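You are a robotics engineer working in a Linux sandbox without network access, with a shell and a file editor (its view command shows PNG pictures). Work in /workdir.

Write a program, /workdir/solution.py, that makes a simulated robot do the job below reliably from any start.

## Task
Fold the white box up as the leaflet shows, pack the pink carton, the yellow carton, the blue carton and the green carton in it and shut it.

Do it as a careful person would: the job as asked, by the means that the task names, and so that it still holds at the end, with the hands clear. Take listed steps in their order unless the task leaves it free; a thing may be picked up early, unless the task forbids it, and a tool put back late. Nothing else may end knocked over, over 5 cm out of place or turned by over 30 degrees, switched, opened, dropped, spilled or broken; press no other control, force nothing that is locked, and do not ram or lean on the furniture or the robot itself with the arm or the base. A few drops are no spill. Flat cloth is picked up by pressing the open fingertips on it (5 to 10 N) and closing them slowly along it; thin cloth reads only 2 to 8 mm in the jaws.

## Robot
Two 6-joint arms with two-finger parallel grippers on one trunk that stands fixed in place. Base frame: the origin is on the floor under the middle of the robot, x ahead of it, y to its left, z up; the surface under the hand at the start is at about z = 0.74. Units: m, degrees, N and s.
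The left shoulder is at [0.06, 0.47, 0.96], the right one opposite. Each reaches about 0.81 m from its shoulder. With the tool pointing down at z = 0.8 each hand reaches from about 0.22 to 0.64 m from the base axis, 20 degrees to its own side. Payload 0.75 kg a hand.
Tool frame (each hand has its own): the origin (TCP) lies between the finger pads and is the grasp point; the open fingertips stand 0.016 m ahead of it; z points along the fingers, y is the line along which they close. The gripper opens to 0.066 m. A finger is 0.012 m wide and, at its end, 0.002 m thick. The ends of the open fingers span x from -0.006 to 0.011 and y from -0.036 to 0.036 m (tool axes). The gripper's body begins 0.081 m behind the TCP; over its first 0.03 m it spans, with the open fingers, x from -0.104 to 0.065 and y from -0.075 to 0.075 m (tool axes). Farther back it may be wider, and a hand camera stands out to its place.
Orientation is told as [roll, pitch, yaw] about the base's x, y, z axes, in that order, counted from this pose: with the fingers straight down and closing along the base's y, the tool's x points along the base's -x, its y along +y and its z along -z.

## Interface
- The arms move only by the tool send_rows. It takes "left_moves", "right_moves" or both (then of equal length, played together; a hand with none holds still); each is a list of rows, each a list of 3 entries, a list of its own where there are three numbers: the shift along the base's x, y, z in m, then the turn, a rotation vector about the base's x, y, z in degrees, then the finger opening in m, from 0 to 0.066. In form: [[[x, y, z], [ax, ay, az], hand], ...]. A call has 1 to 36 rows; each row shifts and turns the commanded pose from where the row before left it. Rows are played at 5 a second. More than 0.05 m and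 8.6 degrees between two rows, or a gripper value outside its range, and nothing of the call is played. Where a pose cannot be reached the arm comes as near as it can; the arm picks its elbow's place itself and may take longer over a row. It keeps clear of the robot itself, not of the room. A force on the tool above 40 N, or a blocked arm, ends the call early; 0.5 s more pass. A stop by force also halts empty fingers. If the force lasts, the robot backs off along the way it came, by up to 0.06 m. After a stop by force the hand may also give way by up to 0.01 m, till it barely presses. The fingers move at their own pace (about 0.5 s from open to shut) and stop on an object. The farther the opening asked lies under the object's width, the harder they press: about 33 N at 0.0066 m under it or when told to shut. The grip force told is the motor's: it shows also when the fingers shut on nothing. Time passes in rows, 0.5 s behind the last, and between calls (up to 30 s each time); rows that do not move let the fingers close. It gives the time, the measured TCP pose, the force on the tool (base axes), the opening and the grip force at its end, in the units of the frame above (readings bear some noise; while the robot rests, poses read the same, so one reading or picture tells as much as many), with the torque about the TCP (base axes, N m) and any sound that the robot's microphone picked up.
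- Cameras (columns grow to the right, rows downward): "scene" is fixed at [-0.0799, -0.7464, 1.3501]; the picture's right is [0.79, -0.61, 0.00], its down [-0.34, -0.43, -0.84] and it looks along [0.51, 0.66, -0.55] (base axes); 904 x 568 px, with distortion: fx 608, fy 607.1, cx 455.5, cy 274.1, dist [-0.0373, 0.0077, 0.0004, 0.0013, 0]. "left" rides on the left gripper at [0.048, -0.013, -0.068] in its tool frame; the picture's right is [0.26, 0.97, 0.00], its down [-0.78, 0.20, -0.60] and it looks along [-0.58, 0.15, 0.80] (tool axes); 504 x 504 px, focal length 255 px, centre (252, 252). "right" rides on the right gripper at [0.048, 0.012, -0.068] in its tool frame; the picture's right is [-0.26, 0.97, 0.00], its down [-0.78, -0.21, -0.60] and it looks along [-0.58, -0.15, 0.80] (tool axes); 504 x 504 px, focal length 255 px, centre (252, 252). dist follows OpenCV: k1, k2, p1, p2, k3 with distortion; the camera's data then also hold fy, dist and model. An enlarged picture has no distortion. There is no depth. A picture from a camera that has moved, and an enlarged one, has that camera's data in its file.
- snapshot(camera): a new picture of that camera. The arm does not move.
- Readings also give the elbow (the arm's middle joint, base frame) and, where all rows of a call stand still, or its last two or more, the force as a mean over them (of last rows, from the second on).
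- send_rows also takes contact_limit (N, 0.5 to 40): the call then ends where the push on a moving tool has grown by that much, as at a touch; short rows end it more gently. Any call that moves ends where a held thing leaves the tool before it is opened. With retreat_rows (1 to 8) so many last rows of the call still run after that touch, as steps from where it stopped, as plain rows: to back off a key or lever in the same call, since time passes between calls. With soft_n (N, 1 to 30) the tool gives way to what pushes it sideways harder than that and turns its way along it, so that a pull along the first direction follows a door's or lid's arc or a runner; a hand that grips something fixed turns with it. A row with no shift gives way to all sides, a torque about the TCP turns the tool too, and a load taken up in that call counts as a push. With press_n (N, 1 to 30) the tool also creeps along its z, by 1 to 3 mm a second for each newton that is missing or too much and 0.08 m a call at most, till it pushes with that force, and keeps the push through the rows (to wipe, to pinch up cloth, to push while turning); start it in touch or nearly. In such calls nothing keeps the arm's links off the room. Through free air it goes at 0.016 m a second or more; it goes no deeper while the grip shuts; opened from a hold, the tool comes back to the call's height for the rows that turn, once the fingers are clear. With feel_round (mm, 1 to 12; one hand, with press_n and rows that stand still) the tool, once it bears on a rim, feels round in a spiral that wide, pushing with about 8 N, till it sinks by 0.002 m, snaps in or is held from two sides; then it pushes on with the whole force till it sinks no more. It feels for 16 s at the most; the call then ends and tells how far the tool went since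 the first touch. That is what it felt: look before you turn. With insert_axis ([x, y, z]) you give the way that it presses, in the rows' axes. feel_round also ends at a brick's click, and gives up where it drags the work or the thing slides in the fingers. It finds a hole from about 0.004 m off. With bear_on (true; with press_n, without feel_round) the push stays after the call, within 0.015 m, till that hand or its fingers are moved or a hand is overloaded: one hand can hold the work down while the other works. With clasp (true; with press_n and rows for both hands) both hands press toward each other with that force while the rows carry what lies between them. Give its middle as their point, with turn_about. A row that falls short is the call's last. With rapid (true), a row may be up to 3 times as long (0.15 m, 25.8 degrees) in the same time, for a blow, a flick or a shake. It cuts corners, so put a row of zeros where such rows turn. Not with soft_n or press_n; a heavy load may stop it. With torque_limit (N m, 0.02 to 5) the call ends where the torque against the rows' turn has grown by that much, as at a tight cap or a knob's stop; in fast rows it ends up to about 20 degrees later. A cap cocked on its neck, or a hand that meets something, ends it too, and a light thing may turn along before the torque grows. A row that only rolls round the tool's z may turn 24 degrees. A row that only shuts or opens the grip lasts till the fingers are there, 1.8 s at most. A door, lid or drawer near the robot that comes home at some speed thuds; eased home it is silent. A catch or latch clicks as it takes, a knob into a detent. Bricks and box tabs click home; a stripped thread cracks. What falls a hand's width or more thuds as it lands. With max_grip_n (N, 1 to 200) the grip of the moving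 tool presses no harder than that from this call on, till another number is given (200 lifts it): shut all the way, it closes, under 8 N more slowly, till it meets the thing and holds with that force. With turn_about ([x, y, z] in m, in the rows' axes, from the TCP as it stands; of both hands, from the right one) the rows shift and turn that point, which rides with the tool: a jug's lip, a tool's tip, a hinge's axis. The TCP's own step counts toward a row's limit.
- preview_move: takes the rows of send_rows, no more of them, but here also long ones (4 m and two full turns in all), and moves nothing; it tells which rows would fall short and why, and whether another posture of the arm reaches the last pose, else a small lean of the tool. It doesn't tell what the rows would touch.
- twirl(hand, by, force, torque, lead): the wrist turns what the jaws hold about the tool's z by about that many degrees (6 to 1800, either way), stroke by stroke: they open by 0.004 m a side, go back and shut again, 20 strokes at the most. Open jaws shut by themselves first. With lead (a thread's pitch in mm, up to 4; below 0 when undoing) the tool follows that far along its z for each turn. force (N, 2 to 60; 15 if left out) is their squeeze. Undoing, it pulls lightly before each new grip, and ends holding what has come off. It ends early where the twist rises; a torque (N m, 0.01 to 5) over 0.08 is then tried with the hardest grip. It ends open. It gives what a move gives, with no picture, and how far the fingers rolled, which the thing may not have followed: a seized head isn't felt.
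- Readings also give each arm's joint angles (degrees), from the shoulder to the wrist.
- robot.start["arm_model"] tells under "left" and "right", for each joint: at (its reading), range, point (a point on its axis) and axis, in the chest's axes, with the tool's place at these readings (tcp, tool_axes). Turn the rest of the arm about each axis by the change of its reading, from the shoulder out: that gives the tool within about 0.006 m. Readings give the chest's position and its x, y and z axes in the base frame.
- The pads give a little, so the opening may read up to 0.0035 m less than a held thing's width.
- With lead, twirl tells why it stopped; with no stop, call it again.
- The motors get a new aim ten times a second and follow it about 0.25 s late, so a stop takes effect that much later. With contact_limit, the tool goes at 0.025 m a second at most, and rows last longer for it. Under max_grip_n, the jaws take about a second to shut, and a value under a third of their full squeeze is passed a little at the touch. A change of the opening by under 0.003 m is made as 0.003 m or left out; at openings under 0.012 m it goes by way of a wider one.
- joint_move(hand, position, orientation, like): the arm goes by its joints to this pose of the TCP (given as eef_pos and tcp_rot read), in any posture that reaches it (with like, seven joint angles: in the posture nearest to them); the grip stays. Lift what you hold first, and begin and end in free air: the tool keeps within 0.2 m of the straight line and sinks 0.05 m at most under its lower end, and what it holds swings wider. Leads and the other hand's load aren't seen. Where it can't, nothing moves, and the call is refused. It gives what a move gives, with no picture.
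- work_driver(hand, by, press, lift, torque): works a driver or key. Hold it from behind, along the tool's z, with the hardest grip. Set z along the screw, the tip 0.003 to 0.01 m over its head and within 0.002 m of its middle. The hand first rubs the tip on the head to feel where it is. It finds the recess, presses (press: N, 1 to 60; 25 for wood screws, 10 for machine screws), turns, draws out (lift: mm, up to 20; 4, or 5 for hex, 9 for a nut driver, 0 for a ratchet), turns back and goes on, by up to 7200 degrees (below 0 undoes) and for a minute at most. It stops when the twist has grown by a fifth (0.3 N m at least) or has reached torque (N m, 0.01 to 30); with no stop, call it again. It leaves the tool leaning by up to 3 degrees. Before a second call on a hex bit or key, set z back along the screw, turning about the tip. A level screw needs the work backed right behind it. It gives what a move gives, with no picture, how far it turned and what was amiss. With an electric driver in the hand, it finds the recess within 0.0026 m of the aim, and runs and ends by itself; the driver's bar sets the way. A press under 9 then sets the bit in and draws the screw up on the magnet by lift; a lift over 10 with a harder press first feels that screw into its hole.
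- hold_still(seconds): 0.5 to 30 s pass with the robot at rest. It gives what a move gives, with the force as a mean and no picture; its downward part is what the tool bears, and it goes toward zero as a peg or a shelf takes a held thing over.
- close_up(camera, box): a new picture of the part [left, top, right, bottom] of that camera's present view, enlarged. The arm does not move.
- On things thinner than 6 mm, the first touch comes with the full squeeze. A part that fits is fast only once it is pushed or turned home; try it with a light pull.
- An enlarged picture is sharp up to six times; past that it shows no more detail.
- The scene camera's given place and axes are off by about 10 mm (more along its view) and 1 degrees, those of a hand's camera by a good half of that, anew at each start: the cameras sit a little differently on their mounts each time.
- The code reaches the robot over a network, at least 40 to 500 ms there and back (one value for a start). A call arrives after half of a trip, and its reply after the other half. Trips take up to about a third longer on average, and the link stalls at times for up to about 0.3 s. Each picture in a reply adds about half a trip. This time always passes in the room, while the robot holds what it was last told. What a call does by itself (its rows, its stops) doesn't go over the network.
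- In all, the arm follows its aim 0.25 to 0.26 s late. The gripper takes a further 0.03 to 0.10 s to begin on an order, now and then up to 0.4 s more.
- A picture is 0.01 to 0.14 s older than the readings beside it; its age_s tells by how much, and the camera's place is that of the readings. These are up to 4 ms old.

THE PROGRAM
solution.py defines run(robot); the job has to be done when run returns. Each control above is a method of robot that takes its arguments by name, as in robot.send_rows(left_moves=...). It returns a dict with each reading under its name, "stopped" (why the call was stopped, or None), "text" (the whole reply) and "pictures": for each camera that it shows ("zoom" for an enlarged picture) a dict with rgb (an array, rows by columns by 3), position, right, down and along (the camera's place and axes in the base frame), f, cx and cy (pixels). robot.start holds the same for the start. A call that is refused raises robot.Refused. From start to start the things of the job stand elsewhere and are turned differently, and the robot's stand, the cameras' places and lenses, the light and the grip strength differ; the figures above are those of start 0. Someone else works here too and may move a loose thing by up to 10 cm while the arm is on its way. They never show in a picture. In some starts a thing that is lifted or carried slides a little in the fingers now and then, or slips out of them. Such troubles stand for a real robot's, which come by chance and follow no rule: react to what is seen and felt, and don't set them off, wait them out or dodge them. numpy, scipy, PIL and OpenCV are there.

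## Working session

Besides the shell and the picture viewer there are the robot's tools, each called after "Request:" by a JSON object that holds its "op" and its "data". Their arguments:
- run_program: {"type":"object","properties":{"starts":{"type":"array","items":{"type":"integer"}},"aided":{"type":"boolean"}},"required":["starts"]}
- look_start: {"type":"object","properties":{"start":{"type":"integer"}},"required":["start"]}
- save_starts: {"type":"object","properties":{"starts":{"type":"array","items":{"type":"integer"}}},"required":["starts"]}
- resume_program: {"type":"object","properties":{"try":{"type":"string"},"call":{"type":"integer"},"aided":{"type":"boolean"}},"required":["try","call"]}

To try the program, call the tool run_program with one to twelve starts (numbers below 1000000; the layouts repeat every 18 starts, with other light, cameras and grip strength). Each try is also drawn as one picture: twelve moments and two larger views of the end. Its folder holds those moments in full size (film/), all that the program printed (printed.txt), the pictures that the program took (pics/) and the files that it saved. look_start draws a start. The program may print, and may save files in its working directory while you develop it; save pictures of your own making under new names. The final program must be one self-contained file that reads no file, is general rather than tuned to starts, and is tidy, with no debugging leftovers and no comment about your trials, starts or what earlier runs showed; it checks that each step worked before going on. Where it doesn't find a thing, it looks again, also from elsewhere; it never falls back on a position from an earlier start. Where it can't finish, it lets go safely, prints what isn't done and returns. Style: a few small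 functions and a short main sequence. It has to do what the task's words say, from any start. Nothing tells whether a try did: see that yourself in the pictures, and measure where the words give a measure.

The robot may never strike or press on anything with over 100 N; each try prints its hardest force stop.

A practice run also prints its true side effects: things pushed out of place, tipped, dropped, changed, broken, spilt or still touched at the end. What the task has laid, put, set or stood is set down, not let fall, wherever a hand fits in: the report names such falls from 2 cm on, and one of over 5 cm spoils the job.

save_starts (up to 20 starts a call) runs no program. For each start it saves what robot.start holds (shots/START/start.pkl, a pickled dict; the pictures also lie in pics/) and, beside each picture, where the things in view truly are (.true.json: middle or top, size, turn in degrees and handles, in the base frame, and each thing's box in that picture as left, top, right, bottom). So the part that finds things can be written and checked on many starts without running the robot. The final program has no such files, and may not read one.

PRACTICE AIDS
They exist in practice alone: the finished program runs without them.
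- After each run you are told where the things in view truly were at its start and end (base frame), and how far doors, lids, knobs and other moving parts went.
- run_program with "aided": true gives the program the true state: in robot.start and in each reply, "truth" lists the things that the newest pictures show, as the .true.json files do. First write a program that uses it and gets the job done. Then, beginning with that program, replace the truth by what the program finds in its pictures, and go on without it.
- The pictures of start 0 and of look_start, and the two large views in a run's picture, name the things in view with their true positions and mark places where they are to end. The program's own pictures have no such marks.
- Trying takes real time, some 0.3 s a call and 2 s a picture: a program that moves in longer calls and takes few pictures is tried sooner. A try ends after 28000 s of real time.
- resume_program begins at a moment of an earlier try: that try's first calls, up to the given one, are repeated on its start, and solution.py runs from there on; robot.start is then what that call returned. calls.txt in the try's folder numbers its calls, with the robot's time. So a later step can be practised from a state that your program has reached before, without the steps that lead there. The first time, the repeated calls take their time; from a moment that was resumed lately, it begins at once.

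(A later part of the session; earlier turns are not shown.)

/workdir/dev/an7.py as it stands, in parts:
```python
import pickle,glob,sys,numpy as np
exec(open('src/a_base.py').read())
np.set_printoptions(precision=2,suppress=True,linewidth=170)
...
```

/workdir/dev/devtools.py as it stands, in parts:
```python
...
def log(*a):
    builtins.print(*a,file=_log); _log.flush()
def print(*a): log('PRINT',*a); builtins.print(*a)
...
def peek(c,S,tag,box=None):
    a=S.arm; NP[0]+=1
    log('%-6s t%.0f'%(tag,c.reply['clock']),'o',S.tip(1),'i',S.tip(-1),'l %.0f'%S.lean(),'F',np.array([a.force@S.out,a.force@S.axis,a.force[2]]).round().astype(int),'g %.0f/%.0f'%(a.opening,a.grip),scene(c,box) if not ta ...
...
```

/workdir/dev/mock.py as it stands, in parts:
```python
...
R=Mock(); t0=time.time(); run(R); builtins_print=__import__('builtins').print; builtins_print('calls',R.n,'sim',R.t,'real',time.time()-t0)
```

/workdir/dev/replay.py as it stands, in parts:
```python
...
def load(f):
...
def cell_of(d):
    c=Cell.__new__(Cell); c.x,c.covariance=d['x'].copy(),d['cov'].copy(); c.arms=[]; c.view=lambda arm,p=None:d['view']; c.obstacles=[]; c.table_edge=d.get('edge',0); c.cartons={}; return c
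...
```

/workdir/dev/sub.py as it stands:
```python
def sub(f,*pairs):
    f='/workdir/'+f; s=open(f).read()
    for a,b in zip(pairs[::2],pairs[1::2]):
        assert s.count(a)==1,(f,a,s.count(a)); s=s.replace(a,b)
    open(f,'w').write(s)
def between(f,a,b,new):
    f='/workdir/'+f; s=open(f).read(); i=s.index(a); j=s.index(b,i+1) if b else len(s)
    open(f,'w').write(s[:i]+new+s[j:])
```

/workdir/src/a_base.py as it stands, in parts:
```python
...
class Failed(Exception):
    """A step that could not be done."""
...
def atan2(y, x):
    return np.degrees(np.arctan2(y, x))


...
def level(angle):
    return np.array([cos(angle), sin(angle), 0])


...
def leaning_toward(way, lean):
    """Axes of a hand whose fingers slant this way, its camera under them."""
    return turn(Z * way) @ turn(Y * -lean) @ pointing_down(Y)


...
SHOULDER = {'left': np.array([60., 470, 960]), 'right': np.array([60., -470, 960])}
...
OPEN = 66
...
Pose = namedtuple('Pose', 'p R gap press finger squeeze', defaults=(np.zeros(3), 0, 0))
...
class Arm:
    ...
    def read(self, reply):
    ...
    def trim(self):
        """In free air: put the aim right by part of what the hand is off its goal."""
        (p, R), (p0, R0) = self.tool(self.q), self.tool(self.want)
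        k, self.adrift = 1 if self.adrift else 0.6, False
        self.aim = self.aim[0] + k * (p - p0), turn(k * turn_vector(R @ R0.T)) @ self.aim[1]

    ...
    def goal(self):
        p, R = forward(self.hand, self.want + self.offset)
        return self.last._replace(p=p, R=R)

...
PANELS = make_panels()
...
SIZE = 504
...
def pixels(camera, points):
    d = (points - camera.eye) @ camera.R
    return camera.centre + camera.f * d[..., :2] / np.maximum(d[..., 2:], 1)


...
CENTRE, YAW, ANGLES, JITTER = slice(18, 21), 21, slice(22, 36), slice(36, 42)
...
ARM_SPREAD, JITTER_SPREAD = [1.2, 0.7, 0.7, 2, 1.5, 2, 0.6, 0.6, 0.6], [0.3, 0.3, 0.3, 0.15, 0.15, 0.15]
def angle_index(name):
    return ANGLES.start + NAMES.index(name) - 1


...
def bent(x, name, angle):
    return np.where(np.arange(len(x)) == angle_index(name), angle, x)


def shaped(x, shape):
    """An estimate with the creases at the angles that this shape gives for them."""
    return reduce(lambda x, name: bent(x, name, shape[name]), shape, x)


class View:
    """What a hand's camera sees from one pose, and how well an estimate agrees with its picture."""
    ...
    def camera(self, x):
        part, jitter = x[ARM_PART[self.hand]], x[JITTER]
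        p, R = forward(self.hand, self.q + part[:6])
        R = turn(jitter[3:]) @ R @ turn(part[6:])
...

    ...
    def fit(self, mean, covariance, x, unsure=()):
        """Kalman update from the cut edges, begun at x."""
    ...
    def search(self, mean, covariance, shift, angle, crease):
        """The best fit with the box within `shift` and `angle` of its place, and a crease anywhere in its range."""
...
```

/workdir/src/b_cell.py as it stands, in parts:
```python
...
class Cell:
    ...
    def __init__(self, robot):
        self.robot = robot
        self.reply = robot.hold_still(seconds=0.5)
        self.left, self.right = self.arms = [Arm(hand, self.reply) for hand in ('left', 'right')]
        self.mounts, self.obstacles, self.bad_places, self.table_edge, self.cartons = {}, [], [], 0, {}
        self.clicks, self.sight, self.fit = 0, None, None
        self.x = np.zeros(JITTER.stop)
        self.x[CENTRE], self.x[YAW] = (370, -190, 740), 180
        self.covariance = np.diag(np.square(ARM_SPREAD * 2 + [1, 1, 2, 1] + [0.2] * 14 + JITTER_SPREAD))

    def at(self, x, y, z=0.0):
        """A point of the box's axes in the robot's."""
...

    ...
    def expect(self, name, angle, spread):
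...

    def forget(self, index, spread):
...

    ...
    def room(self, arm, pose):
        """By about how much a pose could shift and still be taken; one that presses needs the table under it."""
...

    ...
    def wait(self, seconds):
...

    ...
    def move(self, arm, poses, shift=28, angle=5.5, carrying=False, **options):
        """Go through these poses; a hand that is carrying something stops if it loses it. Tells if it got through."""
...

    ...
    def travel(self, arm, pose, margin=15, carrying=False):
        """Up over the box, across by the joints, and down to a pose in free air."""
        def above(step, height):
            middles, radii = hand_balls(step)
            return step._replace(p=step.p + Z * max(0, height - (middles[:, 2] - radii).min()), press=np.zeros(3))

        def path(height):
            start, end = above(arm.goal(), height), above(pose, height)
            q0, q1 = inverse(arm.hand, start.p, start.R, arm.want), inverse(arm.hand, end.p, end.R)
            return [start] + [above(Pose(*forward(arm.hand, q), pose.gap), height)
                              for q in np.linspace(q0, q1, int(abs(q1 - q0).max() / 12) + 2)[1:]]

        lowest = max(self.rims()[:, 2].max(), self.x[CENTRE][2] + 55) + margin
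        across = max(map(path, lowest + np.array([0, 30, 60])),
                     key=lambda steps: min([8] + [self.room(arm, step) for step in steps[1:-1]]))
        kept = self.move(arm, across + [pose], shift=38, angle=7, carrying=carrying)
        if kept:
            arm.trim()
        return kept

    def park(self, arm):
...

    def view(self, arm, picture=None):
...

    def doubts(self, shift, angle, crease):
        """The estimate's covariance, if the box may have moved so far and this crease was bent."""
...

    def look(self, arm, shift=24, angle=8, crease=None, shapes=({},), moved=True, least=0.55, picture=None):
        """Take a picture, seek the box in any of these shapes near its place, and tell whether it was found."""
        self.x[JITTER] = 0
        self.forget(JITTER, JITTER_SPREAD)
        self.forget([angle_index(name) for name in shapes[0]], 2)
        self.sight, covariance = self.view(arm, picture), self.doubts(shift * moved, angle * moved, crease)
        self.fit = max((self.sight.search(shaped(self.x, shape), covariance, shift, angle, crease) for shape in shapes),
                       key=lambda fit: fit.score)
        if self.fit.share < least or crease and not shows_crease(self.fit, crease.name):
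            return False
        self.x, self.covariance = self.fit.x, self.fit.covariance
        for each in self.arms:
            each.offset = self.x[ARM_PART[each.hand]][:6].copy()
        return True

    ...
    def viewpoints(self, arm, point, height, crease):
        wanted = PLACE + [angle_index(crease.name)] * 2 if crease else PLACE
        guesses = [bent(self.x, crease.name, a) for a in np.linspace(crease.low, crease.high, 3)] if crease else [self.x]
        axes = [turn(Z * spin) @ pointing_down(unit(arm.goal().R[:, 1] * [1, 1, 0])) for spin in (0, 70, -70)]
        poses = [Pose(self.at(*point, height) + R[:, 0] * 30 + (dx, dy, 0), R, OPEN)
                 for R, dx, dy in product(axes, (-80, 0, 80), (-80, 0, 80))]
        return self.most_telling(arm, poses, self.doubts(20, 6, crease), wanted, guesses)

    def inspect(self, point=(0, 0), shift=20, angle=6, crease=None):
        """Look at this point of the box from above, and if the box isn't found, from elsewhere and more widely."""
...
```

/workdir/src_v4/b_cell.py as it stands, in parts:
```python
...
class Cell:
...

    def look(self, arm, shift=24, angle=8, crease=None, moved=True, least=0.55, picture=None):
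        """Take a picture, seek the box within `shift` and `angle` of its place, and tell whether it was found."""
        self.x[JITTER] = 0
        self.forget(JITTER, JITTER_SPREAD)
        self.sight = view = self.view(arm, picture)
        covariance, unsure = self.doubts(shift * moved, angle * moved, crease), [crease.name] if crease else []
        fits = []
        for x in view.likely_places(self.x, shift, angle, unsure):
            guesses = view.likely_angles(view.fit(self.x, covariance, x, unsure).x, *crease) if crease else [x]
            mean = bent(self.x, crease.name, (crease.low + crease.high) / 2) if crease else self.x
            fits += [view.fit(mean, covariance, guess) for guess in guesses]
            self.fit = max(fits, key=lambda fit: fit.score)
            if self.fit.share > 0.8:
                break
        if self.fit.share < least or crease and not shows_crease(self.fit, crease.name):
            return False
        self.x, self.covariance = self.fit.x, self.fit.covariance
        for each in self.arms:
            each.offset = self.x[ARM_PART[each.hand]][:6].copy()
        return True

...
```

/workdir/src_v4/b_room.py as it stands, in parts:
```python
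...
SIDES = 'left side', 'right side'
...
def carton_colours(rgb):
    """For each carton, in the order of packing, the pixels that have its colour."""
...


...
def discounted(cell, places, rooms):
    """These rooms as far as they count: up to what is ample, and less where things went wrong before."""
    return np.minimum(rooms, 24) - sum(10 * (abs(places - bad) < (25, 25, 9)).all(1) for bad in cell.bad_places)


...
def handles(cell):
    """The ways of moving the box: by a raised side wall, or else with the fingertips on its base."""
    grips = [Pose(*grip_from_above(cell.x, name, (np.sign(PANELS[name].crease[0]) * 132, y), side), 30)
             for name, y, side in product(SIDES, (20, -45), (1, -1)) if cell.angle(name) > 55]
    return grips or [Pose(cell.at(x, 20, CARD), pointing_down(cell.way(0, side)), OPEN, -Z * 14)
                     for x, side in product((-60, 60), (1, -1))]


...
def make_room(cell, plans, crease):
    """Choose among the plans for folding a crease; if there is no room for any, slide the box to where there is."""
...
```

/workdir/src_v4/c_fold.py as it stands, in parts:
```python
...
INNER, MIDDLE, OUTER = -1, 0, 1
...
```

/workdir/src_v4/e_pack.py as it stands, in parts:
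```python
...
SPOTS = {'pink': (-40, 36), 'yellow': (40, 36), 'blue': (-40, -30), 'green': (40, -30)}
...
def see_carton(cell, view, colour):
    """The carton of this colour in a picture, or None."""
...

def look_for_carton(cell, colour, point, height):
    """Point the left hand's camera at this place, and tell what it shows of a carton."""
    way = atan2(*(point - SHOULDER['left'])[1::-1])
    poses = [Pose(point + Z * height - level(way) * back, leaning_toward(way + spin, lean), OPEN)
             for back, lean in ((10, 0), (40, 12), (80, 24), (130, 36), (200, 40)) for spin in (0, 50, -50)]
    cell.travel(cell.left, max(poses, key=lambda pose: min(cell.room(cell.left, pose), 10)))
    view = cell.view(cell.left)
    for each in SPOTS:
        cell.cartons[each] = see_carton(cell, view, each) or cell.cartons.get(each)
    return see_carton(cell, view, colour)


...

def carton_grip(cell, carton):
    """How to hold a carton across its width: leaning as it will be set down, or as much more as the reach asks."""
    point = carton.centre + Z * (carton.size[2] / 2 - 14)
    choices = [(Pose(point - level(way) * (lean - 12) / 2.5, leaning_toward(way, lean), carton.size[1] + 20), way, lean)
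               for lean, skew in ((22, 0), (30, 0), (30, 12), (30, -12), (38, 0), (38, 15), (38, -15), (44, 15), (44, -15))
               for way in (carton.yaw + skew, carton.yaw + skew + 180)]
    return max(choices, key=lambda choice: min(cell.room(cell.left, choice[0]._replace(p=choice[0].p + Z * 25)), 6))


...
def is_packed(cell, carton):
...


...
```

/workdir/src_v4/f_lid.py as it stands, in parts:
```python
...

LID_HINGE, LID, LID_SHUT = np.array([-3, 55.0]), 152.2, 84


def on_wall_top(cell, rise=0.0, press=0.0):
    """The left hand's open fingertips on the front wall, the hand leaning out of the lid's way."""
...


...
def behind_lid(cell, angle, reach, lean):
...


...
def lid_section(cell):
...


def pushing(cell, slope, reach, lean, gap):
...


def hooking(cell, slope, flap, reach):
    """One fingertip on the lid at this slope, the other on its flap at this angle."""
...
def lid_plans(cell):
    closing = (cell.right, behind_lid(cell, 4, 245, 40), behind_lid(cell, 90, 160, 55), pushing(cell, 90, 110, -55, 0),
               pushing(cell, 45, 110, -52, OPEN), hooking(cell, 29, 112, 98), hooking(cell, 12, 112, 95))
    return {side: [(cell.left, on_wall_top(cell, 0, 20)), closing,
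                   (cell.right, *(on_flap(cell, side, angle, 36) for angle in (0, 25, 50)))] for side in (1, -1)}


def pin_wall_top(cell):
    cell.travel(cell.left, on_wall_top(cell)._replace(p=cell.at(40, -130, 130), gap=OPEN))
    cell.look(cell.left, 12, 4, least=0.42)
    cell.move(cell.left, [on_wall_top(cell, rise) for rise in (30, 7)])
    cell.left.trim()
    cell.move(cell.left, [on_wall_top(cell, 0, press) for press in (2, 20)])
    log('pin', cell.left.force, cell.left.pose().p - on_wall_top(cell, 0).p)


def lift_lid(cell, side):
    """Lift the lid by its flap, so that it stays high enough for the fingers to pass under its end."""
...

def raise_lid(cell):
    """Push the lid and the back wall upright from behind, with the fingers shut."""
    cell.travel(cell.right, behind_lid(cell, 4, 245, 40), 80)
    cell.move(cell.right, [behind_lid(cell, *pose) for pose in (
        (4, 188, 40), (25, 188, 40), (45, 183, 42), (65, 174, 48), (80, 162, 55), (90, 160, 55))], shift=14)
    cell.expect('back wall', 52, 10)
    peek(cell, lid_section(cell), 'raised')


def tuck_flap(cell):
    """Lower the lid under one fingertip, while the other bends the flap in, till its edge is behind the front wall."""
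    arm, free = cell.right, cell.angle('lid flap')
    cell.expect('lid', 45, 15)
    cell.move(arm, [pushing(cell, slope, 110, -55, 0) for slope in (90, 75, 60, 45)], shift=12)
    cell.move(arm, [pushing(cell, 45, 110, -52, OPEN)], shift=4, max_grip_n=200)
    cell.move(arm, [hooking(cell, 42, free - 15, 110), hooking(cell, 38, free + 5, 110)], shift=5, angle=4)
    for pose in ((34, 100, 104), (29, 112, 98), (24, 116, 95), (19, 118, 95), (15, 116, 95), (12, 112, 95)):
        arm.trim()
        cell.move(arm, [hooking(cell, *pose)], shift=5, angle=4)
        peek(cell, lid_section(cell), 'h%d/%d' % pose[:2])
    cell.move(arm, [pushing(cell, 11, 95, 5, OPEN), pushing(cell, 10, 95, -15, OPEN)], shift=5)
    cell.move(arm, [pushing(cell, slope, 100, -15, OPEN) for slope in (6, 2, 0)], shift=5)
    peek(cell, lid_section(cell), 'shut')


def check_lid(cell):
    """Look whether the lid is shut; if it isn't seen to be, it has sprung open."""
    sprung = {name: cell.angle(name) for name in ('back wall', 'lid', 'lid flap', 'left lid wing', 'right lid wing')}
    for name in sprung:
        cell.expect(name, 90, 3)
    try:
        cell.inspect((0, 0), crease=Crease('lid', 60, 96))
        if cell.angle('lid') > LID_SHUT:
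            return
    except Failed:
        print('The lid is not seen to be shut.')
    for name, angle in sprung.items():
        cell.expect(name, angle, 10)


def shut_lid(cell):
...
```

```bash
cd /workdir && cat > dev/an44.py <<'E'
exec(open('/workdir/dev/replay.py').read().split("if __name__")[0])
for run in sys.argv[1:]:
  for f in sorted(glob.glob(run+'/look*.pkl'))[85:]:
    d=load(f); T=d['T']
    if d['hand']!='right' or not d['a'] or not d['k'].get('crease') or d['k']['crease'].name not in('lid','back wall'): continue
    c=cell_of(d); view=d['view']
    poly=pixels(view.camera(c.x),np.array([c.at(x,y,25) for x,y in ((-95,-80),(95,-80),(95,80),(-95,80))]))
    m=cv2.fillPoly(np.zeros((504,504),np.uint8),[np.int32(poly)],1)&view.mount.clear
    print(f[5:-4],'true',T.get('lid',{}).get('now'),[int((v&m).sum()) for v in carton_colours(view.rgb).values()],[(lambda k:k and (round(k.misfit,1),bool(is_packed(c,k))))(see_carton(c,view,k)) for k in SPOTS],flush=True)
E
export OMP_NUM_THREADS=1 OPENBLAS_NUM_THREADS=1; python3 dev/an44.py runs/080_start9 runs/080_start5 runs/079_start7 runs/080_start15 runs/080_start16 | sed 's/np.float64//g' | head -32
```

```text
080_start9/look109 true 93.1 [0, 0, 0, 451] [None, None, None, ((3.6), True)]
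080_start9/look110 true 93.1 [0, 0, 0, 397] [None, None, None, ((4.1), True)]
080_start9/look111 true 93.1 [0, 0, 0, 276] [None, None, None, ((6.0), False)]
080_start9/look113 true 93.8 [0, 0, 0, 690] [None, None, None, ((2.8), True)]
080_start5/look112 true 93.9 [0, 0, 0, 857] [None, None, None, ((2.5), True)]
080_start5/look113 true 93.9 [0, 0, 0, 475] [None, None, None, ((5.7), False)]
079_start7/look108 true 92.9 [0, 0, 0, 1181] [None, None, None, ((2.8), True)]
080_start15/look097 true 40.4 [1685, 797, 1250, 1978] [((0.6), True), ((4.3), False), ((1.4), False), ((1.5), True)]
080_start15/look098 true 40.4 [1468, 1034, 1085, 1747] [((0.7), True), ((2.2), True), ((1.4), False), ((1.3), True)]
080_start15/look099 true 40.4 [604, 1016, 260, 2098] [((3.8), True), ((1.8), True), None, ((1.1), True)]
080_start15/look100 true 40.4 [1685, 808, 1394, 2527] [((0.9), True), ((2.5), True), ((1.3), False), ((0.8), True)]
080_start15/look101 true 40.4 [1518, 972, 983, 1931] [((0.7), True), ((1.6), True), ((2.3), False), ((0.8), True)]
080_start15/look103 true 41.2 [1790, 1503, 0, 2339] [((1.0), True), ((2.4), True), None, ((3.0), False)]
080_start15/look104 true 44.8 [692, 617, 983, 1413] [((3.1), True), ((3.9), False), ((1.2), False), ((1.1), False)]
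080_start15/look109 true 88.8 [0, 0, 0, 677] [None, None, None, ((3.1), True)]
080_start16/look098 true 51.4 [1260, 728, 847, 2119] [((2.7), True), ((3.3), False), ((4.2), True), ((1.6), False)]
080_start16/look099 true 41.8 [445, 294, 11, 2826] [((5.3), False), None, None, ((1.4), True)]
080_start16/look100 true 41.8 [115, 103, 207, 2187] [None, None, None, ((1.2), True)]
080_start16/look101 true 41.8 [1824, 1344, 1842, 2431] [((0.7), True), ((1.7), True), ((1.1), False), ((1.1), True)]
080_start16/look105 true 88.2 [0, 765, 678, 1364] [None, ((3.2), True), ((3.6), False), ((1.3), True)]
080_start16/look106 true 49.3 [437, 413, 46, 906] [((2.9), True), ((4.7), True), None, ((1.2), True)]
080_start16/look110 true 49.0 [1122, 1175, 491, 909] [((2.6), False), ((1.9), True), ((1.7), False), ((1.6), False)]
080_start16/look111 true 49.0 [1539, 769, 483, 963] [((0.5), False), ((2.4), False), ((1.6), False), ((2.1), False)]
080_start16/look112 true 49.0 [0, 88, 0, 683] [None, None, None, ((3.9), False)]
080_start16/look116 true 48.7 [0, 338, 1057, 2162] [None, None, ((2.4), False), ((2.1), False)]
080_start16/look120 true 58.6 [0, 1313, 0, 3832] [None, ((4.5), True), None, ((2.3), True)]
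080_start16/look121 true 59.2 [1393, 727, 1009, 1046] [((0.6), True), ((4.2), False), ((1.7), False), ((2.2), False)]
080_start16/look122 true 59.2 [1376, 88, 288, 1066] [((0.8), True), None, ((5.6), False), ((1.4), False)]
080_start16/look123 true 59.2 [1673, 2114, 1155, 2178] [((0.6), True), ((1.3), False), ((1.3), False), ((0.9), False)]
080_start16/look124 true 59.2 [0, 20, 0, 94] [None, None, None, None]
```

```bash
cd /workdir && python3 - <<'E'
import sys; sys.path.insert(0,'dev')
from sub import *
sub('src/a_base.py','''

def shaped(x, shape):
    """An estimate with the creases at the angles that this shape gives for them."""
    return reduce(lambda x, name: bent(x, name, shape[name]), shape, x)
''','')
between('src/b_cell.py','    def look(self, arm','        if self.fit.share < least',
'''    def look(self, arm, shift=24, angle=8, crease=None, moved=True, least=0.55, picture=None):
        """Take a picture, seek the box within `shift` and `angle` of its place, and tell whether it was found."""
        self.x[JITTER] = 0
        self.forget(JITTER, JITTER_SPREAD)
        self.sight = self.view(arm, picture)
        self.fit = self.sight.search(self.x, self.doubts(shift * moved, angle * moved, crease), shift, angle, crease)
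''')
sub('src/b_cell.py',
"        self.clicks, self.sight, self.fit = 0, None, None\n",
"        self.clicks, self.sight, self.fit = 0, None, None\n        self.tallest = 55  # how high the card may stand, whatever the estimate says\n",
"self.x[CENTRE][2] + 55) + margin","self.x[CENTRE][2] + self.tallest) + margin",
"        poses = [Pose(self.at(*point, height) + R[:, 0] * 30","        poses = [Pose(self.at(*point, max(height, self.tallest + 25)) + R[:, 0] * 30")
sub('src/b_room.py',
"    return np.minimum(rooms, 24) - sum(10 * (abs(places - bad) < (25, 25, 9)).all(1) for bad in cell.bad_places)",
"    return np.minimum(rooms, 24) - 6 * sum((abs(places - bad) < (25, 25, 9)).all(1) for bad in cell.bad_places) ** 2",
"             for name, y, side in product(SIDES, (20, -45), (1, -1)) if cell.angle(name) > 55]",
"             for name, y, side in product(SIDES, (20, -45), (1, -1))\n             if cell.angle(name) > 55 and (y < 0 or cell.angle('back wall') < 20)]")
between('src/e_pack.py','def look_for_carton','def carton_grip','''def look_for_carton(cell, colour, point, height, swing=0):
    """Point the left hand's camera at this place, or from the side to avoid glare; tell what it shows of a carton."""
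    way = atan2(*(point - SHOULDER['left'])[1::-1]) + swing
    poses = [Pose(point + Z * height - level(way) * back, leaning_toward(way + spin, lean), OPEN)
             for back, lean in ((10, 0), (40, 12), (80, 24), (130, 36), (200, 40))[bool(swing):] for spin in (0, 50, -50)]
    cell.travel(cell.left, max(poses, key=lambda pose: min(cell.room(cell.left, pose), 10)))
    view = cell.view(cell.left)
    for each in SPOTS:
        cell.cartons[each] = see_carton(cell, view, each) or cell.cartons.get(each)
    return see_carton(cell, view, colour)


def find_carton(cell, colour):
    """Look for a carton where it was last seen, then all over the table, and measure it from close by."""
    lookouts = [np.array([x, y, cell.x[CENTRE][2]]) for x, y in
                ((450, 220), (560, 140), (330, 230), (600, 300), (400, 40), (480, 360), (350, -100), (480, -80))]
    for point in [None] + lookouts:
        if cell.cartons.get(colour) if point is None else look_for_carton(cell, colour, point, 230):
            for height, swing in ((120, 0), (120, 55), (140, -55)):
                carton = look_for_carton(cell, colour, cell.cartons[colour].centre, height, swing)
                log('carton', colour, swing, carton)
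                if carton and carton.misfit < 1.8:
                    return carton
    raise Failed(f'the {colour} carton is not to be seen')


''')
sub('src/f_lid.py',
"LID_HINGE, LID, LID_SHUT = np.array([-3, 55.0]), 152.2, 84",
"LID_HINGE, LID, LID_SHUT = np.array([-3, 55.0]), 152.2, 84\nSHUT = {'back wall': 89, 'lid': 93, 'lid flap': 88, 'left lid wing': 94, 'right lid wing': 94}",
"""               pushing(cell, 45, 110, -52, OPEN), hooking""","""               pushing(cell, 33, 110, -52, OPEN), hooking""",
"""    cell.look(cell.left, 12, 4, least=0.42)
""","""    if not cell.look(cell.left, 12, 4, least=0.42):
        raise Failed('the box is not where it was')
""")
between('src/f_lid.py','def raise_lid',None,'''def raise_lid(cell):
    """Push the lid and the back wall upright from behind, with the fingers shut, and the lid on over the box."""
    cell.travel(cell.right, behind_lid(cell, 4, 245, 40), 80)
    cell.tallest = 215
    cell.move(cell.right, [behind_lid(cell, *pose) for pose in (
        (4, 188, 40), (25, 188, 40), (45, 183, 42), (65, 174, 48), (80, 162, 55), (90, 160, 55))], shift=14)
    cell.expect('back wall', 48, 10)
    peek(cell, lid_section(cell), 'raised')
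    cell.move(cell.right, [pushing(cell, slope, 110, -55, 0) for slope in (90, 75, 60, 45, 33)], shift=12)


def raise_lid_again(cell):
    """Push a lid that was bent before near its crease: else the back wall lags, and the wings jam on the ears."""
    cell.travel(cell.right, pushing(cell, 175, 80, -55, 0))
    cell.move(cell.right, [pushing(cell, slope, reach, -55, 0) for slope, reach in (
        (45, 7), (38, 25), (30, 45), (31, 110))], shift=8)


def tuck_flap(cell):
    """Lower the lid under one fingertip, while the other bends the flap in, till its edge is behind the front wall."""
    arm, free = cell.right, cell.angle('lid flap')
    cell.expect('lid', 43, 8)
    peek(cell, lid_section(cell), 'over')
    cell.move(arm, [pushing(cell, 32, 110, -52, OPEN)], shift=4, max_grip_n=200)
    cell.move(arm, [hooking(cell, 32, free - 15, 110), hooking(cell, 32, free + 5, 110)], shift=5, angle=4)
    for pose in ((31, 100, 104), (28, 112, 98), (24, 116, 95), (19, 118, 95), (15, 116, 95), (12, 112, 95)):
        arm.trim()
        cell.move(arm, [hooking(cell, *pose)], shift=5, angle=4)
        if pose[0] in (31, 12): peek(cell, lid_section(cell), 'h%d/%d' % pose[:2])
    cell.move(arm, [pushing(cell, 11, 95, 5, OPEN), pushing(cell, 10, 95, -15, OPEN)], shift=5)
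    cell.move(arm, [pushing(cell, slope, 100, -15, OPEN) for slope in (6, 2, 0)], shift=5)
    peek(cell, lid_section(cell), 'shut')


def cartons_show(cell, view):
    """Whether a picture has several of the cartons' colours inside the box's walls."""
    corners = pixels(view.camera(cell.x), np.array([cell.at(x, y, 25) for x, y in PANELS['base'].outline]))
    inside = cv2.fillPoly(np.zeros((SIZE, SIZE), np.uint8), [np.int32(corners)], 1) & view.mount.clear
    return sum((mask & inside).sum() > 80 for mask in carton_colours(view.rgb).values()) > 1


def check_lid(cell):
    """See that the cartons are covered, and that the picture doesn't rather show a lid that stands ajar."""
    cell.travel(cell.right, next(iter(cell.viewpoints(cell.right, (0, 0), 160, None)), cell.right.goal()))
    if cartons_show(cell, cell.view(cell.right)):
        raise Failed('the lid has sprung open')
    for name, angle in SHUT.items():
        cell.expect(name, angle, 1)
    cell.inspect()
    ajar = max((cell.sight.fit(x, cell.covariance, x) for x in (bent(cell.x, 'lid', angle) for angle in (68, 80))),
               key=lambda fit: fit.score)
    log('ajar', ajar.score, cell.fit.score)
    if ajar.score > cell.fit.score + 15:
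        cell.expect('lid', min(ajar.x[angle_index('lid')], 80), 4)


def shut_lid(cell):
    side = make_room(cell, lambda: lid_plans(cell), 'back wall')
    cell.park(cell.right)
    pin_wall_top(cell)
    if cell.angle('lid') > 20:
        raise_lid_again(cell)
    else:
        if cell.angle('back wall') < 9:
            lift_lid(cell, side)
        raise_lid(cell)
    tuck_flap(cell)
    cell.move(cell.left, [on_wall_top(cell), on_wall_top(cell, 8), on_wall_top(cell)._replace(p=cell.at(58, -200, 150))])
    cell.wait(3)
    cell.move(cell.right, [lid_section(cell).pose(INNER, 95, z, -15, OPEN) for z in (65, 235)], shift=14)
    cell.park(cell.left)
    check_lid(cell)
''')
E
cat > dev/x.py <<'E'
_tuck=tuck_flap; NT=[0]
def tuck_flap(cell):
    NT[0]+=1
    t=[t for t in cell.robot.start.get('truth',[]) if t['name']=='white box']
    if NT[0]>1 or not t or round(t[0]['yaw']) not in (-177,158,176,-179): return _tuck(cell)
    arm=cell.right; cell.expect('lid',43,8); log('SABOTAGE')
    cell.move(arm, [pushing(cell, slope, 100, -15, 0) for slope in (30,20,14)], shift=5)
    peek(cell, lid_section(cell), 'sab')
E
dev/go.sh; export OMP_NUM_THREADS=1 OPENBLAS_NUM_THREADS=1; timeout 500 python3 dev/mock.py 2 2>&1 | tail -5; tail -12 /tmp/mock/2/log.txt | cut -c1-200
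```

```text
calls 341 sim 806.500000000036 real 39.86377263069153
carton green 0 Carton(centre=array([293.3, -42.2, 754.3]), yaw=98.0, size=array([56, 38, 22]), misfit=1)
SHUT_LID t706 
SLIDE_BOX t706 [340. -60. 196.] -> [ 330. -110.  180.] 
pin [ 0.  0. 24.] [ -6.1  10.7 -19. ]
lifted t745 o [-115.1  181.2] i [-116.8  182.2] l 31 F [ 0  0 24] g 2/0 
let go t750 o [-181.7  137.9] i [-217.6  135.3] l -4 F [ 0  0 24] g 36/0 
raised t762 o [ -0.9 161.6] i [ -0.9 161.6] l -43 F [ 0  0 24] g 2/0 
over   t768 o [ 92.2 116. ] i [ 91.1 114.4] l -55 F [ 0  0 24] g 2/0 
h31/100 t775 o [140.1 106. ] i [ 86.3 109.2] l 3 F [ 0  0 24] g 54/0 
h12/112 t781 o [142.1  57.6] i [89.4 76. ] l 19 F [ 0  0 24] g 56/0 
shut   t785 o [158.4  69.4] i [94.6 52.5] l -15 F [ 0  0 24] g 66/0 
ajar -75.39396995029072 148.5011229094213
```

Request:
{"op": "run_program", "data": {"starts": [1,2,4,17], "aided": true}}

```text
start 1: the program ran to its end; ended at 1352 s after 721 calls; force stops 1, the hardest at 40 N; side effects: none; picture: runs/081_start1/film.png
truly, at the start (base frame, m): white box middle [0.271, -0.13, 0.741], turned 179.0 degrees; pink carton middle [0.499, 0.279, 0.76], turned 140.0 degrees; white box inside top [0.271, -0.132, 0.743], turned 179.0 degrees; yellow carton middle [0.416, 0.265, 0.76], turned 130.0 degrees; blue carton middle [0.404, 0.181, 0.76], turned 133.0 degrees; green carton middle [0.321, 0.168, 0.76], turned 143.0 degrees; white box front wall middle [0.272, -0.022, 0.741], turned to -0.0 degrees (shut 90.0, open 0.0); white box wall top middle [0.273, 0.008, 0.741], turned to -0.0 degrees (shut 90.0, open 0.0); white box inner wall middle [0.273, 0.037, 0.741], turned to -0.0 degrees (shut 90.0, open 0.0); white box left front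 ear middle [0.395, -0.024, 0.741], turned to -0.0 degrees (shut 90.0, open 0.0); white box left side middle [0.394, -0.131, 0.741], turned to 0.0 degrees (shut 90.0, open 0.0); white box right side middle [0.148, -0.129, 0.741], turned to 0.0 degrees (shut 90.0, open 0.0); white box back wall middle [0.27, -0.238, 0.741], turned to -0.0 degrees (shut 90.0, open 0.0); white box left back ear middle [0.393, -0.239, 0.741], turned to 0.0 degrees (shut 90.0, open 0.0); order board middle [0.417, 0.23, 0.744], turned 136.0 degrees; white box lid middle [0.269, -0.341, 0.741], turned to 0.0 degrees (shut 90.0, open 0.0)
truly, at the end (base frame, m): white box middle [0.331, -0.114, 0.741], turned 180.0 degrees; pink carton middle [0.373, -0.152, 0.754], turned 89.0 degrees; white box inside top [0.331, -0.115, 0.743], turned 180.0 degrees; yellow carton middle [0.292, -0.151, 0.754], turned -90.0 degrees; blue carton middle [0.372, -0.084, 0.754], turned 89.0 degrees; green carton middle [0.293, -0.087, 0.754], turned 89.0 degrees; order board middle [0.417, 0.23, 0.744], turned 136.0 degrees; white box back wall middle [0.331, -0.196, 0.768], turned to 88.8 degrees (shut 90.0, open 0.0); white box right back ear middle [0.264, -0.192, 0.768], turned to 89.5 degrees (shut 90.0, open 0.0); white box left back ear middle [0.398, -0.192, 0.768], turned to 89.5 degrees (shut 90.0, open 0.0); white box lid middle [0.331, -0.12, 0.791], turned to 93.7 degrees (shut 90.0, open 0.0); white box right lid wing middle [0.241, -0.117, 0.771], turned to 94.5 degrees (shut 90.0, open 0.0); white box right side middle [0.235, -0.113, 0.768], turned to 89.6 degrees (shut 90.0, open 0.0); white box wall top middle [0.332, -0.035, 0.795], turned to 82.8 degrees (shut 90.0, open 0.0); white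 box left side middle [0.428, -0.114, 0.768], turned to 89.6 degrees (shut 90.0, open 0.0); white box front wall middle [0.332, -0.032, 0.768], turned to 89.5 degrees (shut 90.0, open 0.0)
truly, parts that move: white box front wall turns from 90 (shut) to 0 (open) degrees: -0 at the start, -1.5 to 90.5 on the way, 89.5 at the end; white box wall top turns from 90 (shut) to 0 (open) degrees: -0 at the start, -0.1 to 83.3 on the way, 82.8 at the end; white box inner wall turns from 90 (shut) to 0 (open) degrees: -0 at the start, -0 to 123.6 on the way, 96.4 at the end; white box left front ear turns from 90 (shut) to 0 (open) degrees: -0 at the start, -6.8 to 154.5 on the way, 90.8 at the end; white box left side turns from 90 (shut) to 0 (open) degrees: 0 at the start, 0 to 137.9 on the way, 89.6 at the end; white box right side turns from 90 (shut) to 0 (open) degrees: 0 at the start, 0 to 136.7 on the way, 89.6 at the end; white box back wall turns from 90 (shut) to 0 (open) degrees: -0 at the start, -1.5 to 89.5 on the way, 88.8 at the end; white box left back ear turns from 90 (shut) to 0 (open) degrees: 0 at the start, -6.8 to 154.4 on the way, 89.5 at the end
Trying again: the right hand cannot get where it is needed.
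Trying again: the right hand cannot get where it is needed.

start 2: the program ran to its end; ended at 1282 s after 681 calls; force stops 1, the hardest at 42 N; side effects: none; picture: runs/081_start2/film.png
truly, at the start (base frame, m): white box middle [0.368, -0.145, 0.741], turned -179.0 degrees; pink carton middle [0.506, 0.165, 0.76], turned 95.0 degrees; white box inside top [0.369, -0.147, 0.743], turned -179.0 degrees; yellow carton middle [0.438, 0.214, 0.76], turned 85.0 degrees; blue carton middle [0.37, 0.164, 0.76], turned 88.0 degrees; green carton middle [0.302, 0.213, 0.76], turned 98.0 degrees; order board middle [0.414, 0.189, 0.744], turned 91.0 degrees; white box front wall middle [0.367, -0.037, 0.741], turned to -0.0 degrees (shut 90.0, open 0.0); white box right side middle [0.245, -0.147, 0.741], turned to 0.0 degrees (shut 90.0, open 0.0); white box wall top middle [0.367, -0.007, 0.741], turned to -0.0 degrees (shut 90.0, open 0.0); white box right front ear middle [0.244, -0.039, 0.741], turned to -0.0 degrees (shut 90.0, open 0.0); white box back wall middle [0.37, -0.253, 0.741], turned to -0.0 degrees (shut 90.0, open 0.0); white box inner wall middle [0.366, 0.022, 0.741], turned to -0.0 degrees (shut 90.0, open 0.0); white box right back ear middle [0.247, -0.254, 0.741], turned to 0.0 degrees (shut 90.0, open 0.0); white box left side middle [0.492, -0.144, 0.741], turned to 0.0 degrees (shut 90.0, open 0.0); white box left front ear middle [0.49, -0.036, 0.741], turned to -0.0 degrees (shut 90.0, open 0.0)
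truly, at the end (base frame, m): white box middle [0.326, -0.142, 0.741], turned 178.0 degrees; pink carton middle [0.364, -0.186, 0.754], turned 88.0 degrees; white box inside top [0.326, -0.143, 0.743], turned 178.0 degrees; yellow carton middle [0.285, -0.178, 0.754], turned -91.0 degrees; blue carton middle [0.366, -0.115, 0.754], turned -92.0 degrees; green carton middle [0.288, -0.108, 0.754], turned -92.0 degrees; order board middle [0.414, 0.189, 0.744], turned 91.0 degrees; white box back wall middle [0.324, -0.224, 0.768], turned to 88.6 degrees (shut 90.0, open 0.0); white box right back ear middle [0.257, -0.218, 0.768], turned to 89.5 degrees (shut 90.0, open 0.0); white box left back ear middle [0.391, -0.222, 0.768], turned to 89.5 degrees (shut 90.0, open 0.0); white box lid middle [0.326, -0.148, 0.792], turned to 93.4 degrees (shut 90.0, open 0.0); white box right side middle [0.23, -0.139, 0.768], turned to 89.5 degrees (shut 90.0, open 0.0); white box left side middle [0.423, -0.145, 0.768], turned to 89.5 degrees (shut 90.0, open 0.0); box leaflet middle [0.643, -0.264, 0.873], turned -94.0 degrees; white box wall top middle [0.329, -0.063, 0.795], turned to 83.2 degrees (shut 90.0, open 0.0); white box inner wall middle [0.329, -0.067, 0.769], turned to 96.0 degrees (shut 90.0, open 0.0)
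truly, parts that move: white box front wall turns from 90 (shut) to 0 (open) degrees: -0 at the start, -2.9 to 91.5 on the way, 89.5 at the end; white box right side turns from 90 (shut) to 0 (open) degrees: 0 at the start, 0 to 140.6 on the way, 89.5 at the end; white box wall top turns from 90 (shut) to 0 (open) degrees: -0 at the start, -0.2 to 83.5 on the way, 83.2 at the end; white box right front ear turns from 90 (shut) to 0 (open) degrees: -0 at the start, -12.3 to 153.6 on the way, 89.6 at the end; white box back wall turns from 90 (shut) to 0 (open) degrees: -0 at the start, -1.6 to 90.5 on the way, 88.6 at the end; white box inner wall turns from 90 (shut) to 0 (open) degrees: -0 at the start, -0 to 123.8 on the way, 96 at the end; white box right back ear turns from 90 (shut) to 0 (open) degrees: 0 at the start, -12.3 to 156.6 on the way, 89.5 at the end; white box left side turns from 90 (shut) to 0 (open) degrees: 0 at the start, 0 to 137.6 on the way, 89.5 at the end
Trying again: the right hand cannot get where it is needed.
Trying again: the lid has sprung open.

start 4: the program ran to its end; ended at 1333 s after 700 calls; force stops 0; side effects: none; picture: runs/081_start4/film.png
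truly, at the start (base frame, m): white box middle [0.386, -0.185, 0.741], turned 176.0 degrees; pink carton middle [0.522, 0.24, 0.76], turned 136.0 degrees; white box inside top [0.386, -0.187, 0.743], turned 176.0 degrees; yellow carton middle [0.438, 0.232, 0.76], turned 126.0 degrees; blue carton middle [0.421, 0.149, 0.76], turned 129.0 degrees; green carton middle [0.337, 0.14, 0.76], turned 139.0 degrees; white box front wall middle [0.393, -0.077, 0.741], turned to -0.0 degrees (shut 90.0, open 0.0); white box right front ear middle [0.271, -0.069, 0.741], turned to -0.0 degrees (shut 90.0, open 0.0); white box wall top middle [0.396, -0.048, 0.741], turned to -0.0 degrees (shut 90.0, open 0.0); white box right side middle [0.263, -0.176, 0.741], turned to 0.0 degrees (shut 90.0, open 0.0); white box inner wall middle [0.398, -0.018, 0.741], turned to -0.0 degrees (shut 90.0, open 0.0); order board middle [0.437, 0.197, 0.744], turned 132.0 degrees; white box left front ear middle [0.516, -0.087, 0.741], turned to -0.0 degrees (shut 90.0, open 0.0); white box back wall middle [0.378, -0.293, 0.741], turned to -0.0 degrees (shut 90.0, open 0.0); white box right back ear middle [0.255, -0.284, 0.741], turned to 0.0 degrees (shut 90.0, open 0.0); white box left side middle [0.508, -0.194, 0.741], turned to 0.0 degrees (shut 90.0, open 0.0)
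truly, at the end (base frame, m): white box middle [0.336, -0.095, 0.741], turned -175.0 degrees; pink carton middle [0.378, -0.131, 0.754], turned 94.0 degrees; white box inside top [0.336, -0.097, 0.743], turned -175.0 degrees; yellow carton middle [0.296, -0.136, 0.754], turned -87.0 degrees; blue carton middle [0.373, -0.065, 0.754], turned 94.0 degrees; green carton middle [0.294, -0.073, 0.754], turned 94.0 degrees; white box lid flap middle [0.344, -0.196, 0.949], turned to 47.4 degrees (shut 90.0, open 0.0); white box lid middle [0.345, -0.212, 0.858], turned to 41.6 degrees (shut 90.0, open 0.0); white box right lid wing middle [0.253, -0.199, 0.861], turned to 94.5 degrees (shut 90.0, open 0.0); order board middle [0.437, 0.197, 0.744], turned 132.0 degrees; white box left lid wing middle [0.433, -0.184, 0.861], turned to 97.4 degrees (shut 90.0, open 0.0); white box back wall middle [0.344, -0.194, 0.761], turned to 48.2 degrees (shut 90.0, open 0.0); white box right back ear middle [0.275, -0.179, 0.769], turned to 88.4 degrees (shut 90.0, open 0.0); white box left back ear middle [0.41, -0.168, 0.769], turned to 88.3 degrees (shut 90.0, open 0.0); white box wall top middle [0.329, -0.017, 0.795], turned to 79.3 degrees (shut 90.0, open 0.0); white box front wall middle [0.329, -0.014, 0.768], turned to 89.6 degrees (shut 90.0, open 0.0)
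truly, parts that move: white box front wall turns from 90 (shut) to 0 (open) degrees: -0 at the start, -2.6 to 90.7 on the way, 89.6 at the end; white box right front ear turns from 90 (shut) to 0 (open) degrees: -0 at the start, -12.3 to 153.8 on the way, 89.6 at the end; white box wall top turns from 90 (shut) to 0 (open) degrees: -0 at the start, -0.1 to 79.7 on the way, 79.3 at the end; white box right side turns from 90 (shut) to 0 (open) degrees: 0 at the start, 0 to 140.6 on the way, 88.8 at the end; white box inner wall turns from 90 (shut) to 0 (open) degrees: -0 at the start, -0 to 124.3 on the way, 99.7 at the end; white box left front ear turns from 90 (shut) to 0 (open) degrees: -0 at the start, -9.7 to 149.1 on the way, 90.8 at the end; white box back wall turns from 90 (shut) to 0 (open) degrees: -0 at the start, -1.6 to 90.5 on the way, 48.2 at the end; white box right back ear turns from 90 (shut) to 0 (open) degrees: 0 at the start, -12.3 to 154.2 on the way, 88.4 at the end
Trying again: the lid has sprung open.
Not done: the box is lost from sight.

start 17: the program ran to its end; ended at 1192 s after 660 calls; force stops 0; side effects: none; picture: runs/081_start17/film.png
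truly, at the start (base frame, m): white box middle [0.42, -0.116, 0.741], turned 164.0 degrees; pink carton middle [0.524, 0.198, 0.76], turned -60.0 degrees; white box inside top [0.419, -0.117, 0.743], turned 164.0 degrees; yellow carton middle [0.607, 0.183, 0.76], turned -70.0 degrees; blue carton middle [0.646, 0.258, 0.76], turned -67.0 degrees; green carton middle [0.729, 0.243, 0.76], turned -57.0 degrees; white box right side middle [0.302, -0.081, 0.741], turned to -0.0 degrees (shut 90.0, open 0.0); white box right front ear middle [0.332, 0.022, 0.741], turned to -0.0 degrees (shut 90.0, open 0.0); white box front wall middle [0.45, -0.012, 0.741], turned to -0.0 degrees (shut 90.0, open 0.0); white box wall top middle [0.459, 0.017, 0.741], turned to -0.0 degrees (shut 90.0, open 0.0); white box right back ear middle [0.272, -0.184, 0.741], turned to 0.0 degrees (shut 90.0, open 0.0); white box inner wall middle [0.467, 0.045, 0.741], turned to -0.0 degrees (shut 90.0, open 0.0); white box back wall middle [0.389, -0.22, 0.741], turned to -0.0 degrees (shut 90.0, open 0.0); white box left side middle [0.538, -0.15, 0.741], turned to 0.0 degrees (shut 90.0, open 0.0); white box left front ear middle [0.568, -0.047, 0.741], turned to -0.0 degrees (shut 90.0, open 0.0); white box right lid wing middle [0.252, -0.29, 0.741], turned to 0.0 degrees (shut 90.0, open 0.0)
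truly, at the end (base frame, m): white box middle [0.373, -0.145, 0.741], turned 171.0 degrees; pink carton middle [0.407, -0.19, 0.754], turned -100.0 degrees; white box inside top [0.373, -0.147, 0.743], turned 171.0 degrees; yellow carton middle [0.328, -0.178, 0.754], turned -99.0 degrees; blue carton middle [0.416, -0.124, 0.754], turned -100.0 degrees; green carton middle [0.335, -0.116, 0.754], turned -104.0 degrees; white box back wall middle [0.36, -0.226, 0.768], turned to 89.2 degrees (shut 90.0, open 0.0); white box right back ear middle [0.294, -0.212, 0.768], turned to 89.6 degrees (shut 90.0, open 0.0); white box lid middle [0.372, -0.15, 0.792], turned to 92.7 degrees (shut 90.0, open 0.0); white box right side middle [0.278, -0.13, 0.768], turned to 89.5 degrees (shut 90.0, open 0.0); white box left side middle [0.469, -0.16, 0.768], turned to 89.5 degrees (shut 90.0, open 0.0); order board middle [0.618, 0.216, 0.744], turned -64.0 degrees; white box wall top middle [0.386, -0.067, 0.795], turned to 79.6 degrees (shut 90.0, open 0.0); white box inner wall middle [0.385, -0.071, 0.77], turned to 99.5 degrees (shut 90.0, open 0.0); white box front wall middle [0.386, -0.064, 0.768], turned to 89.6 degrees (shut 90.0, open 0.0)
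truly, parts that move: white box right side turns from 90 (shut) to 0 (open) degrees: -0 at the start, -0 to 140.4 on the way, 89.5 at the end; white box right front ear turns from 90 (shut) to 0 (open) degrees: -0 at the start, -12 to 152.7 on the way, 89.6 at the end; white box front wall turns from 90 (shut) to 0 (open) degrees: -0 at the start, -3 to 90.5 on the way, 89.6 at the end; white box wall top turns from 90 (shut) to 0 (open) degrees: -0 at the start, -0.1 to 79.8 on the way, 79.6 at the end; white box right back ear turns from 90 (shut) to 0 (open) degrees: 0 at the start, -12 to 157.3 on the way, 89.6 at the end; white box inner wall turns from 90 (shut) to 0 (open) degrees: -0 at the start, -0 to 127 on the way, 99.5 at the end; white box back wall turns from 90 (shut) to 0 (open) degrees: -0 at the start, -1.5 to 90.5 on the way, 89.2 at the end; white box left side turns from 90 (shut) to 0 (open) degrees: 0 at the start, 0 to 140.1 on the way, 89.5 at the end
```

```bash
cd /workdir && python3 dev/ev.py 081 | cut -c1-230 | head -70
```

```text
===== 081_start1
NUDGE [ 510. -242.] 1. | ls@68 p =15 (held) p =31 (held) sw109 =71 
  STOP t158 stopped in row 1 (right hand): the force on the tool passed its limit at 40 [] r [ 332. -133.6 749.5] [0.8 0.9 1. ]
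 
  PRINT Trying again: the right hand cannot get where it is needed.
 
  STOP t184 ["row 1 (row 1: the arm would meet the robot's body; short by 0.004 m and 0.0 degrees)"] r [ 303.1 -134.4 749.4] [ 5.7 0.6 17.7]
 
  PRINT Trying again: the right hand cannot get where it is needed.
 
  STOP t185 ["row 3 (row 3: the arm would meet the robot's body; short by 0.01 m and 0.0 degrees)"] r [ 304.2 -136.7 752.8] [7.8 2.5 8. ]
 
  STOP t188 ["row 3 (row 3: the arm would meet the robot's body; short by 0.013 m and 0.0 degrees)"] r [ 302.9 -137. 756. ] [ 6.5 -0.3 6.1]
 =76 S[250,-160,180] sw142 =80 | rs@241 S[390,-140,172] p =24 p =35 sw126 =76 sw134 =80 sw142 =81 | lfe@381 S[340,-220,164] =90 | rfe@438 S[350,-170,164] =89 | lbe@491 =90 | rbe@533 S[390,-170,172] =89 | iw@590 S[350,-180,172] p =
===== 081_start17
| ls@59 p =23 p =40 sw133 (held) =77 sw136 =81 sw139 =83 | rs@184 p =10 p =30 sw140 =78 sw140 =82 | lfe@288 S[340,-180,164] =85 | rfe@346 =89 | lbe@385 =86 | rbe@425 S[380,-170,180] =90 | iw@484 p =24(true 16) sw70 =35(true 31) sw
===== 081_start2
| ls@58 p =24 sw84 =36 (held) sw100 =70 sw141 =79 | rs@163 S[400,-150,172] p =23 p =38 (held) sw100 =74 sw138 =82 | lfe@277 S[340,-200,172] =88 | rfe@335 =89 | lbe@373 =88 | rbe@414 S[400,-170,172] =89 | iw@474 S[350,-180,172] p =
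  STOP t797 stopped in row 9 (right hand): the force on the tool passed its limit at 42 [] r [ 355.6 -312. 750.8] [-3. -1.2 9.1]
 
  PRINT Trying again: the right hand cannot get where it is needed.
 sw160 =90 sw172 =100 | rlw@857 S[330,-90,196] p (held) =26 sw157 =84 sw168 =97 | lf@949 p =28 sw125 =69 | PACKp@998 | PACKy@1023 | PACKb@1048 | PACKg@1074 | SHUT_@1100 S[330,-110,180] SABOTAGE 
  PRINT Trying again: the lid has sprung open.
 [look99 FAIL 0.47/421] | SHUT_@1202 S[330,-140,180]
===== 081_start4
| ls@61 (held) p =22 p =40 (held) sw131 =72 sw141 =80 | rs@159 S[400,-170,172] p (held) =21 p =38 sw136 =78 sw135 =81 sw138 =83 | lfe@304 S[330,-200,172] =87 | rfe@362 S[400,-170,172] =89 | lbe@420 =89 | rbe@464 =89 | iw@503 S[350
  PRINT Trying again: the lid has sprung open.
 [look111 FAIL 0.37/386] [look112 FAIL 0.40/304] [look113 FAIL 0.42/361] [look114 FAIL 0.58/267] [look115 FAIL 0.48/133] 
  PRINT Not done: the box is lost from sight.
```

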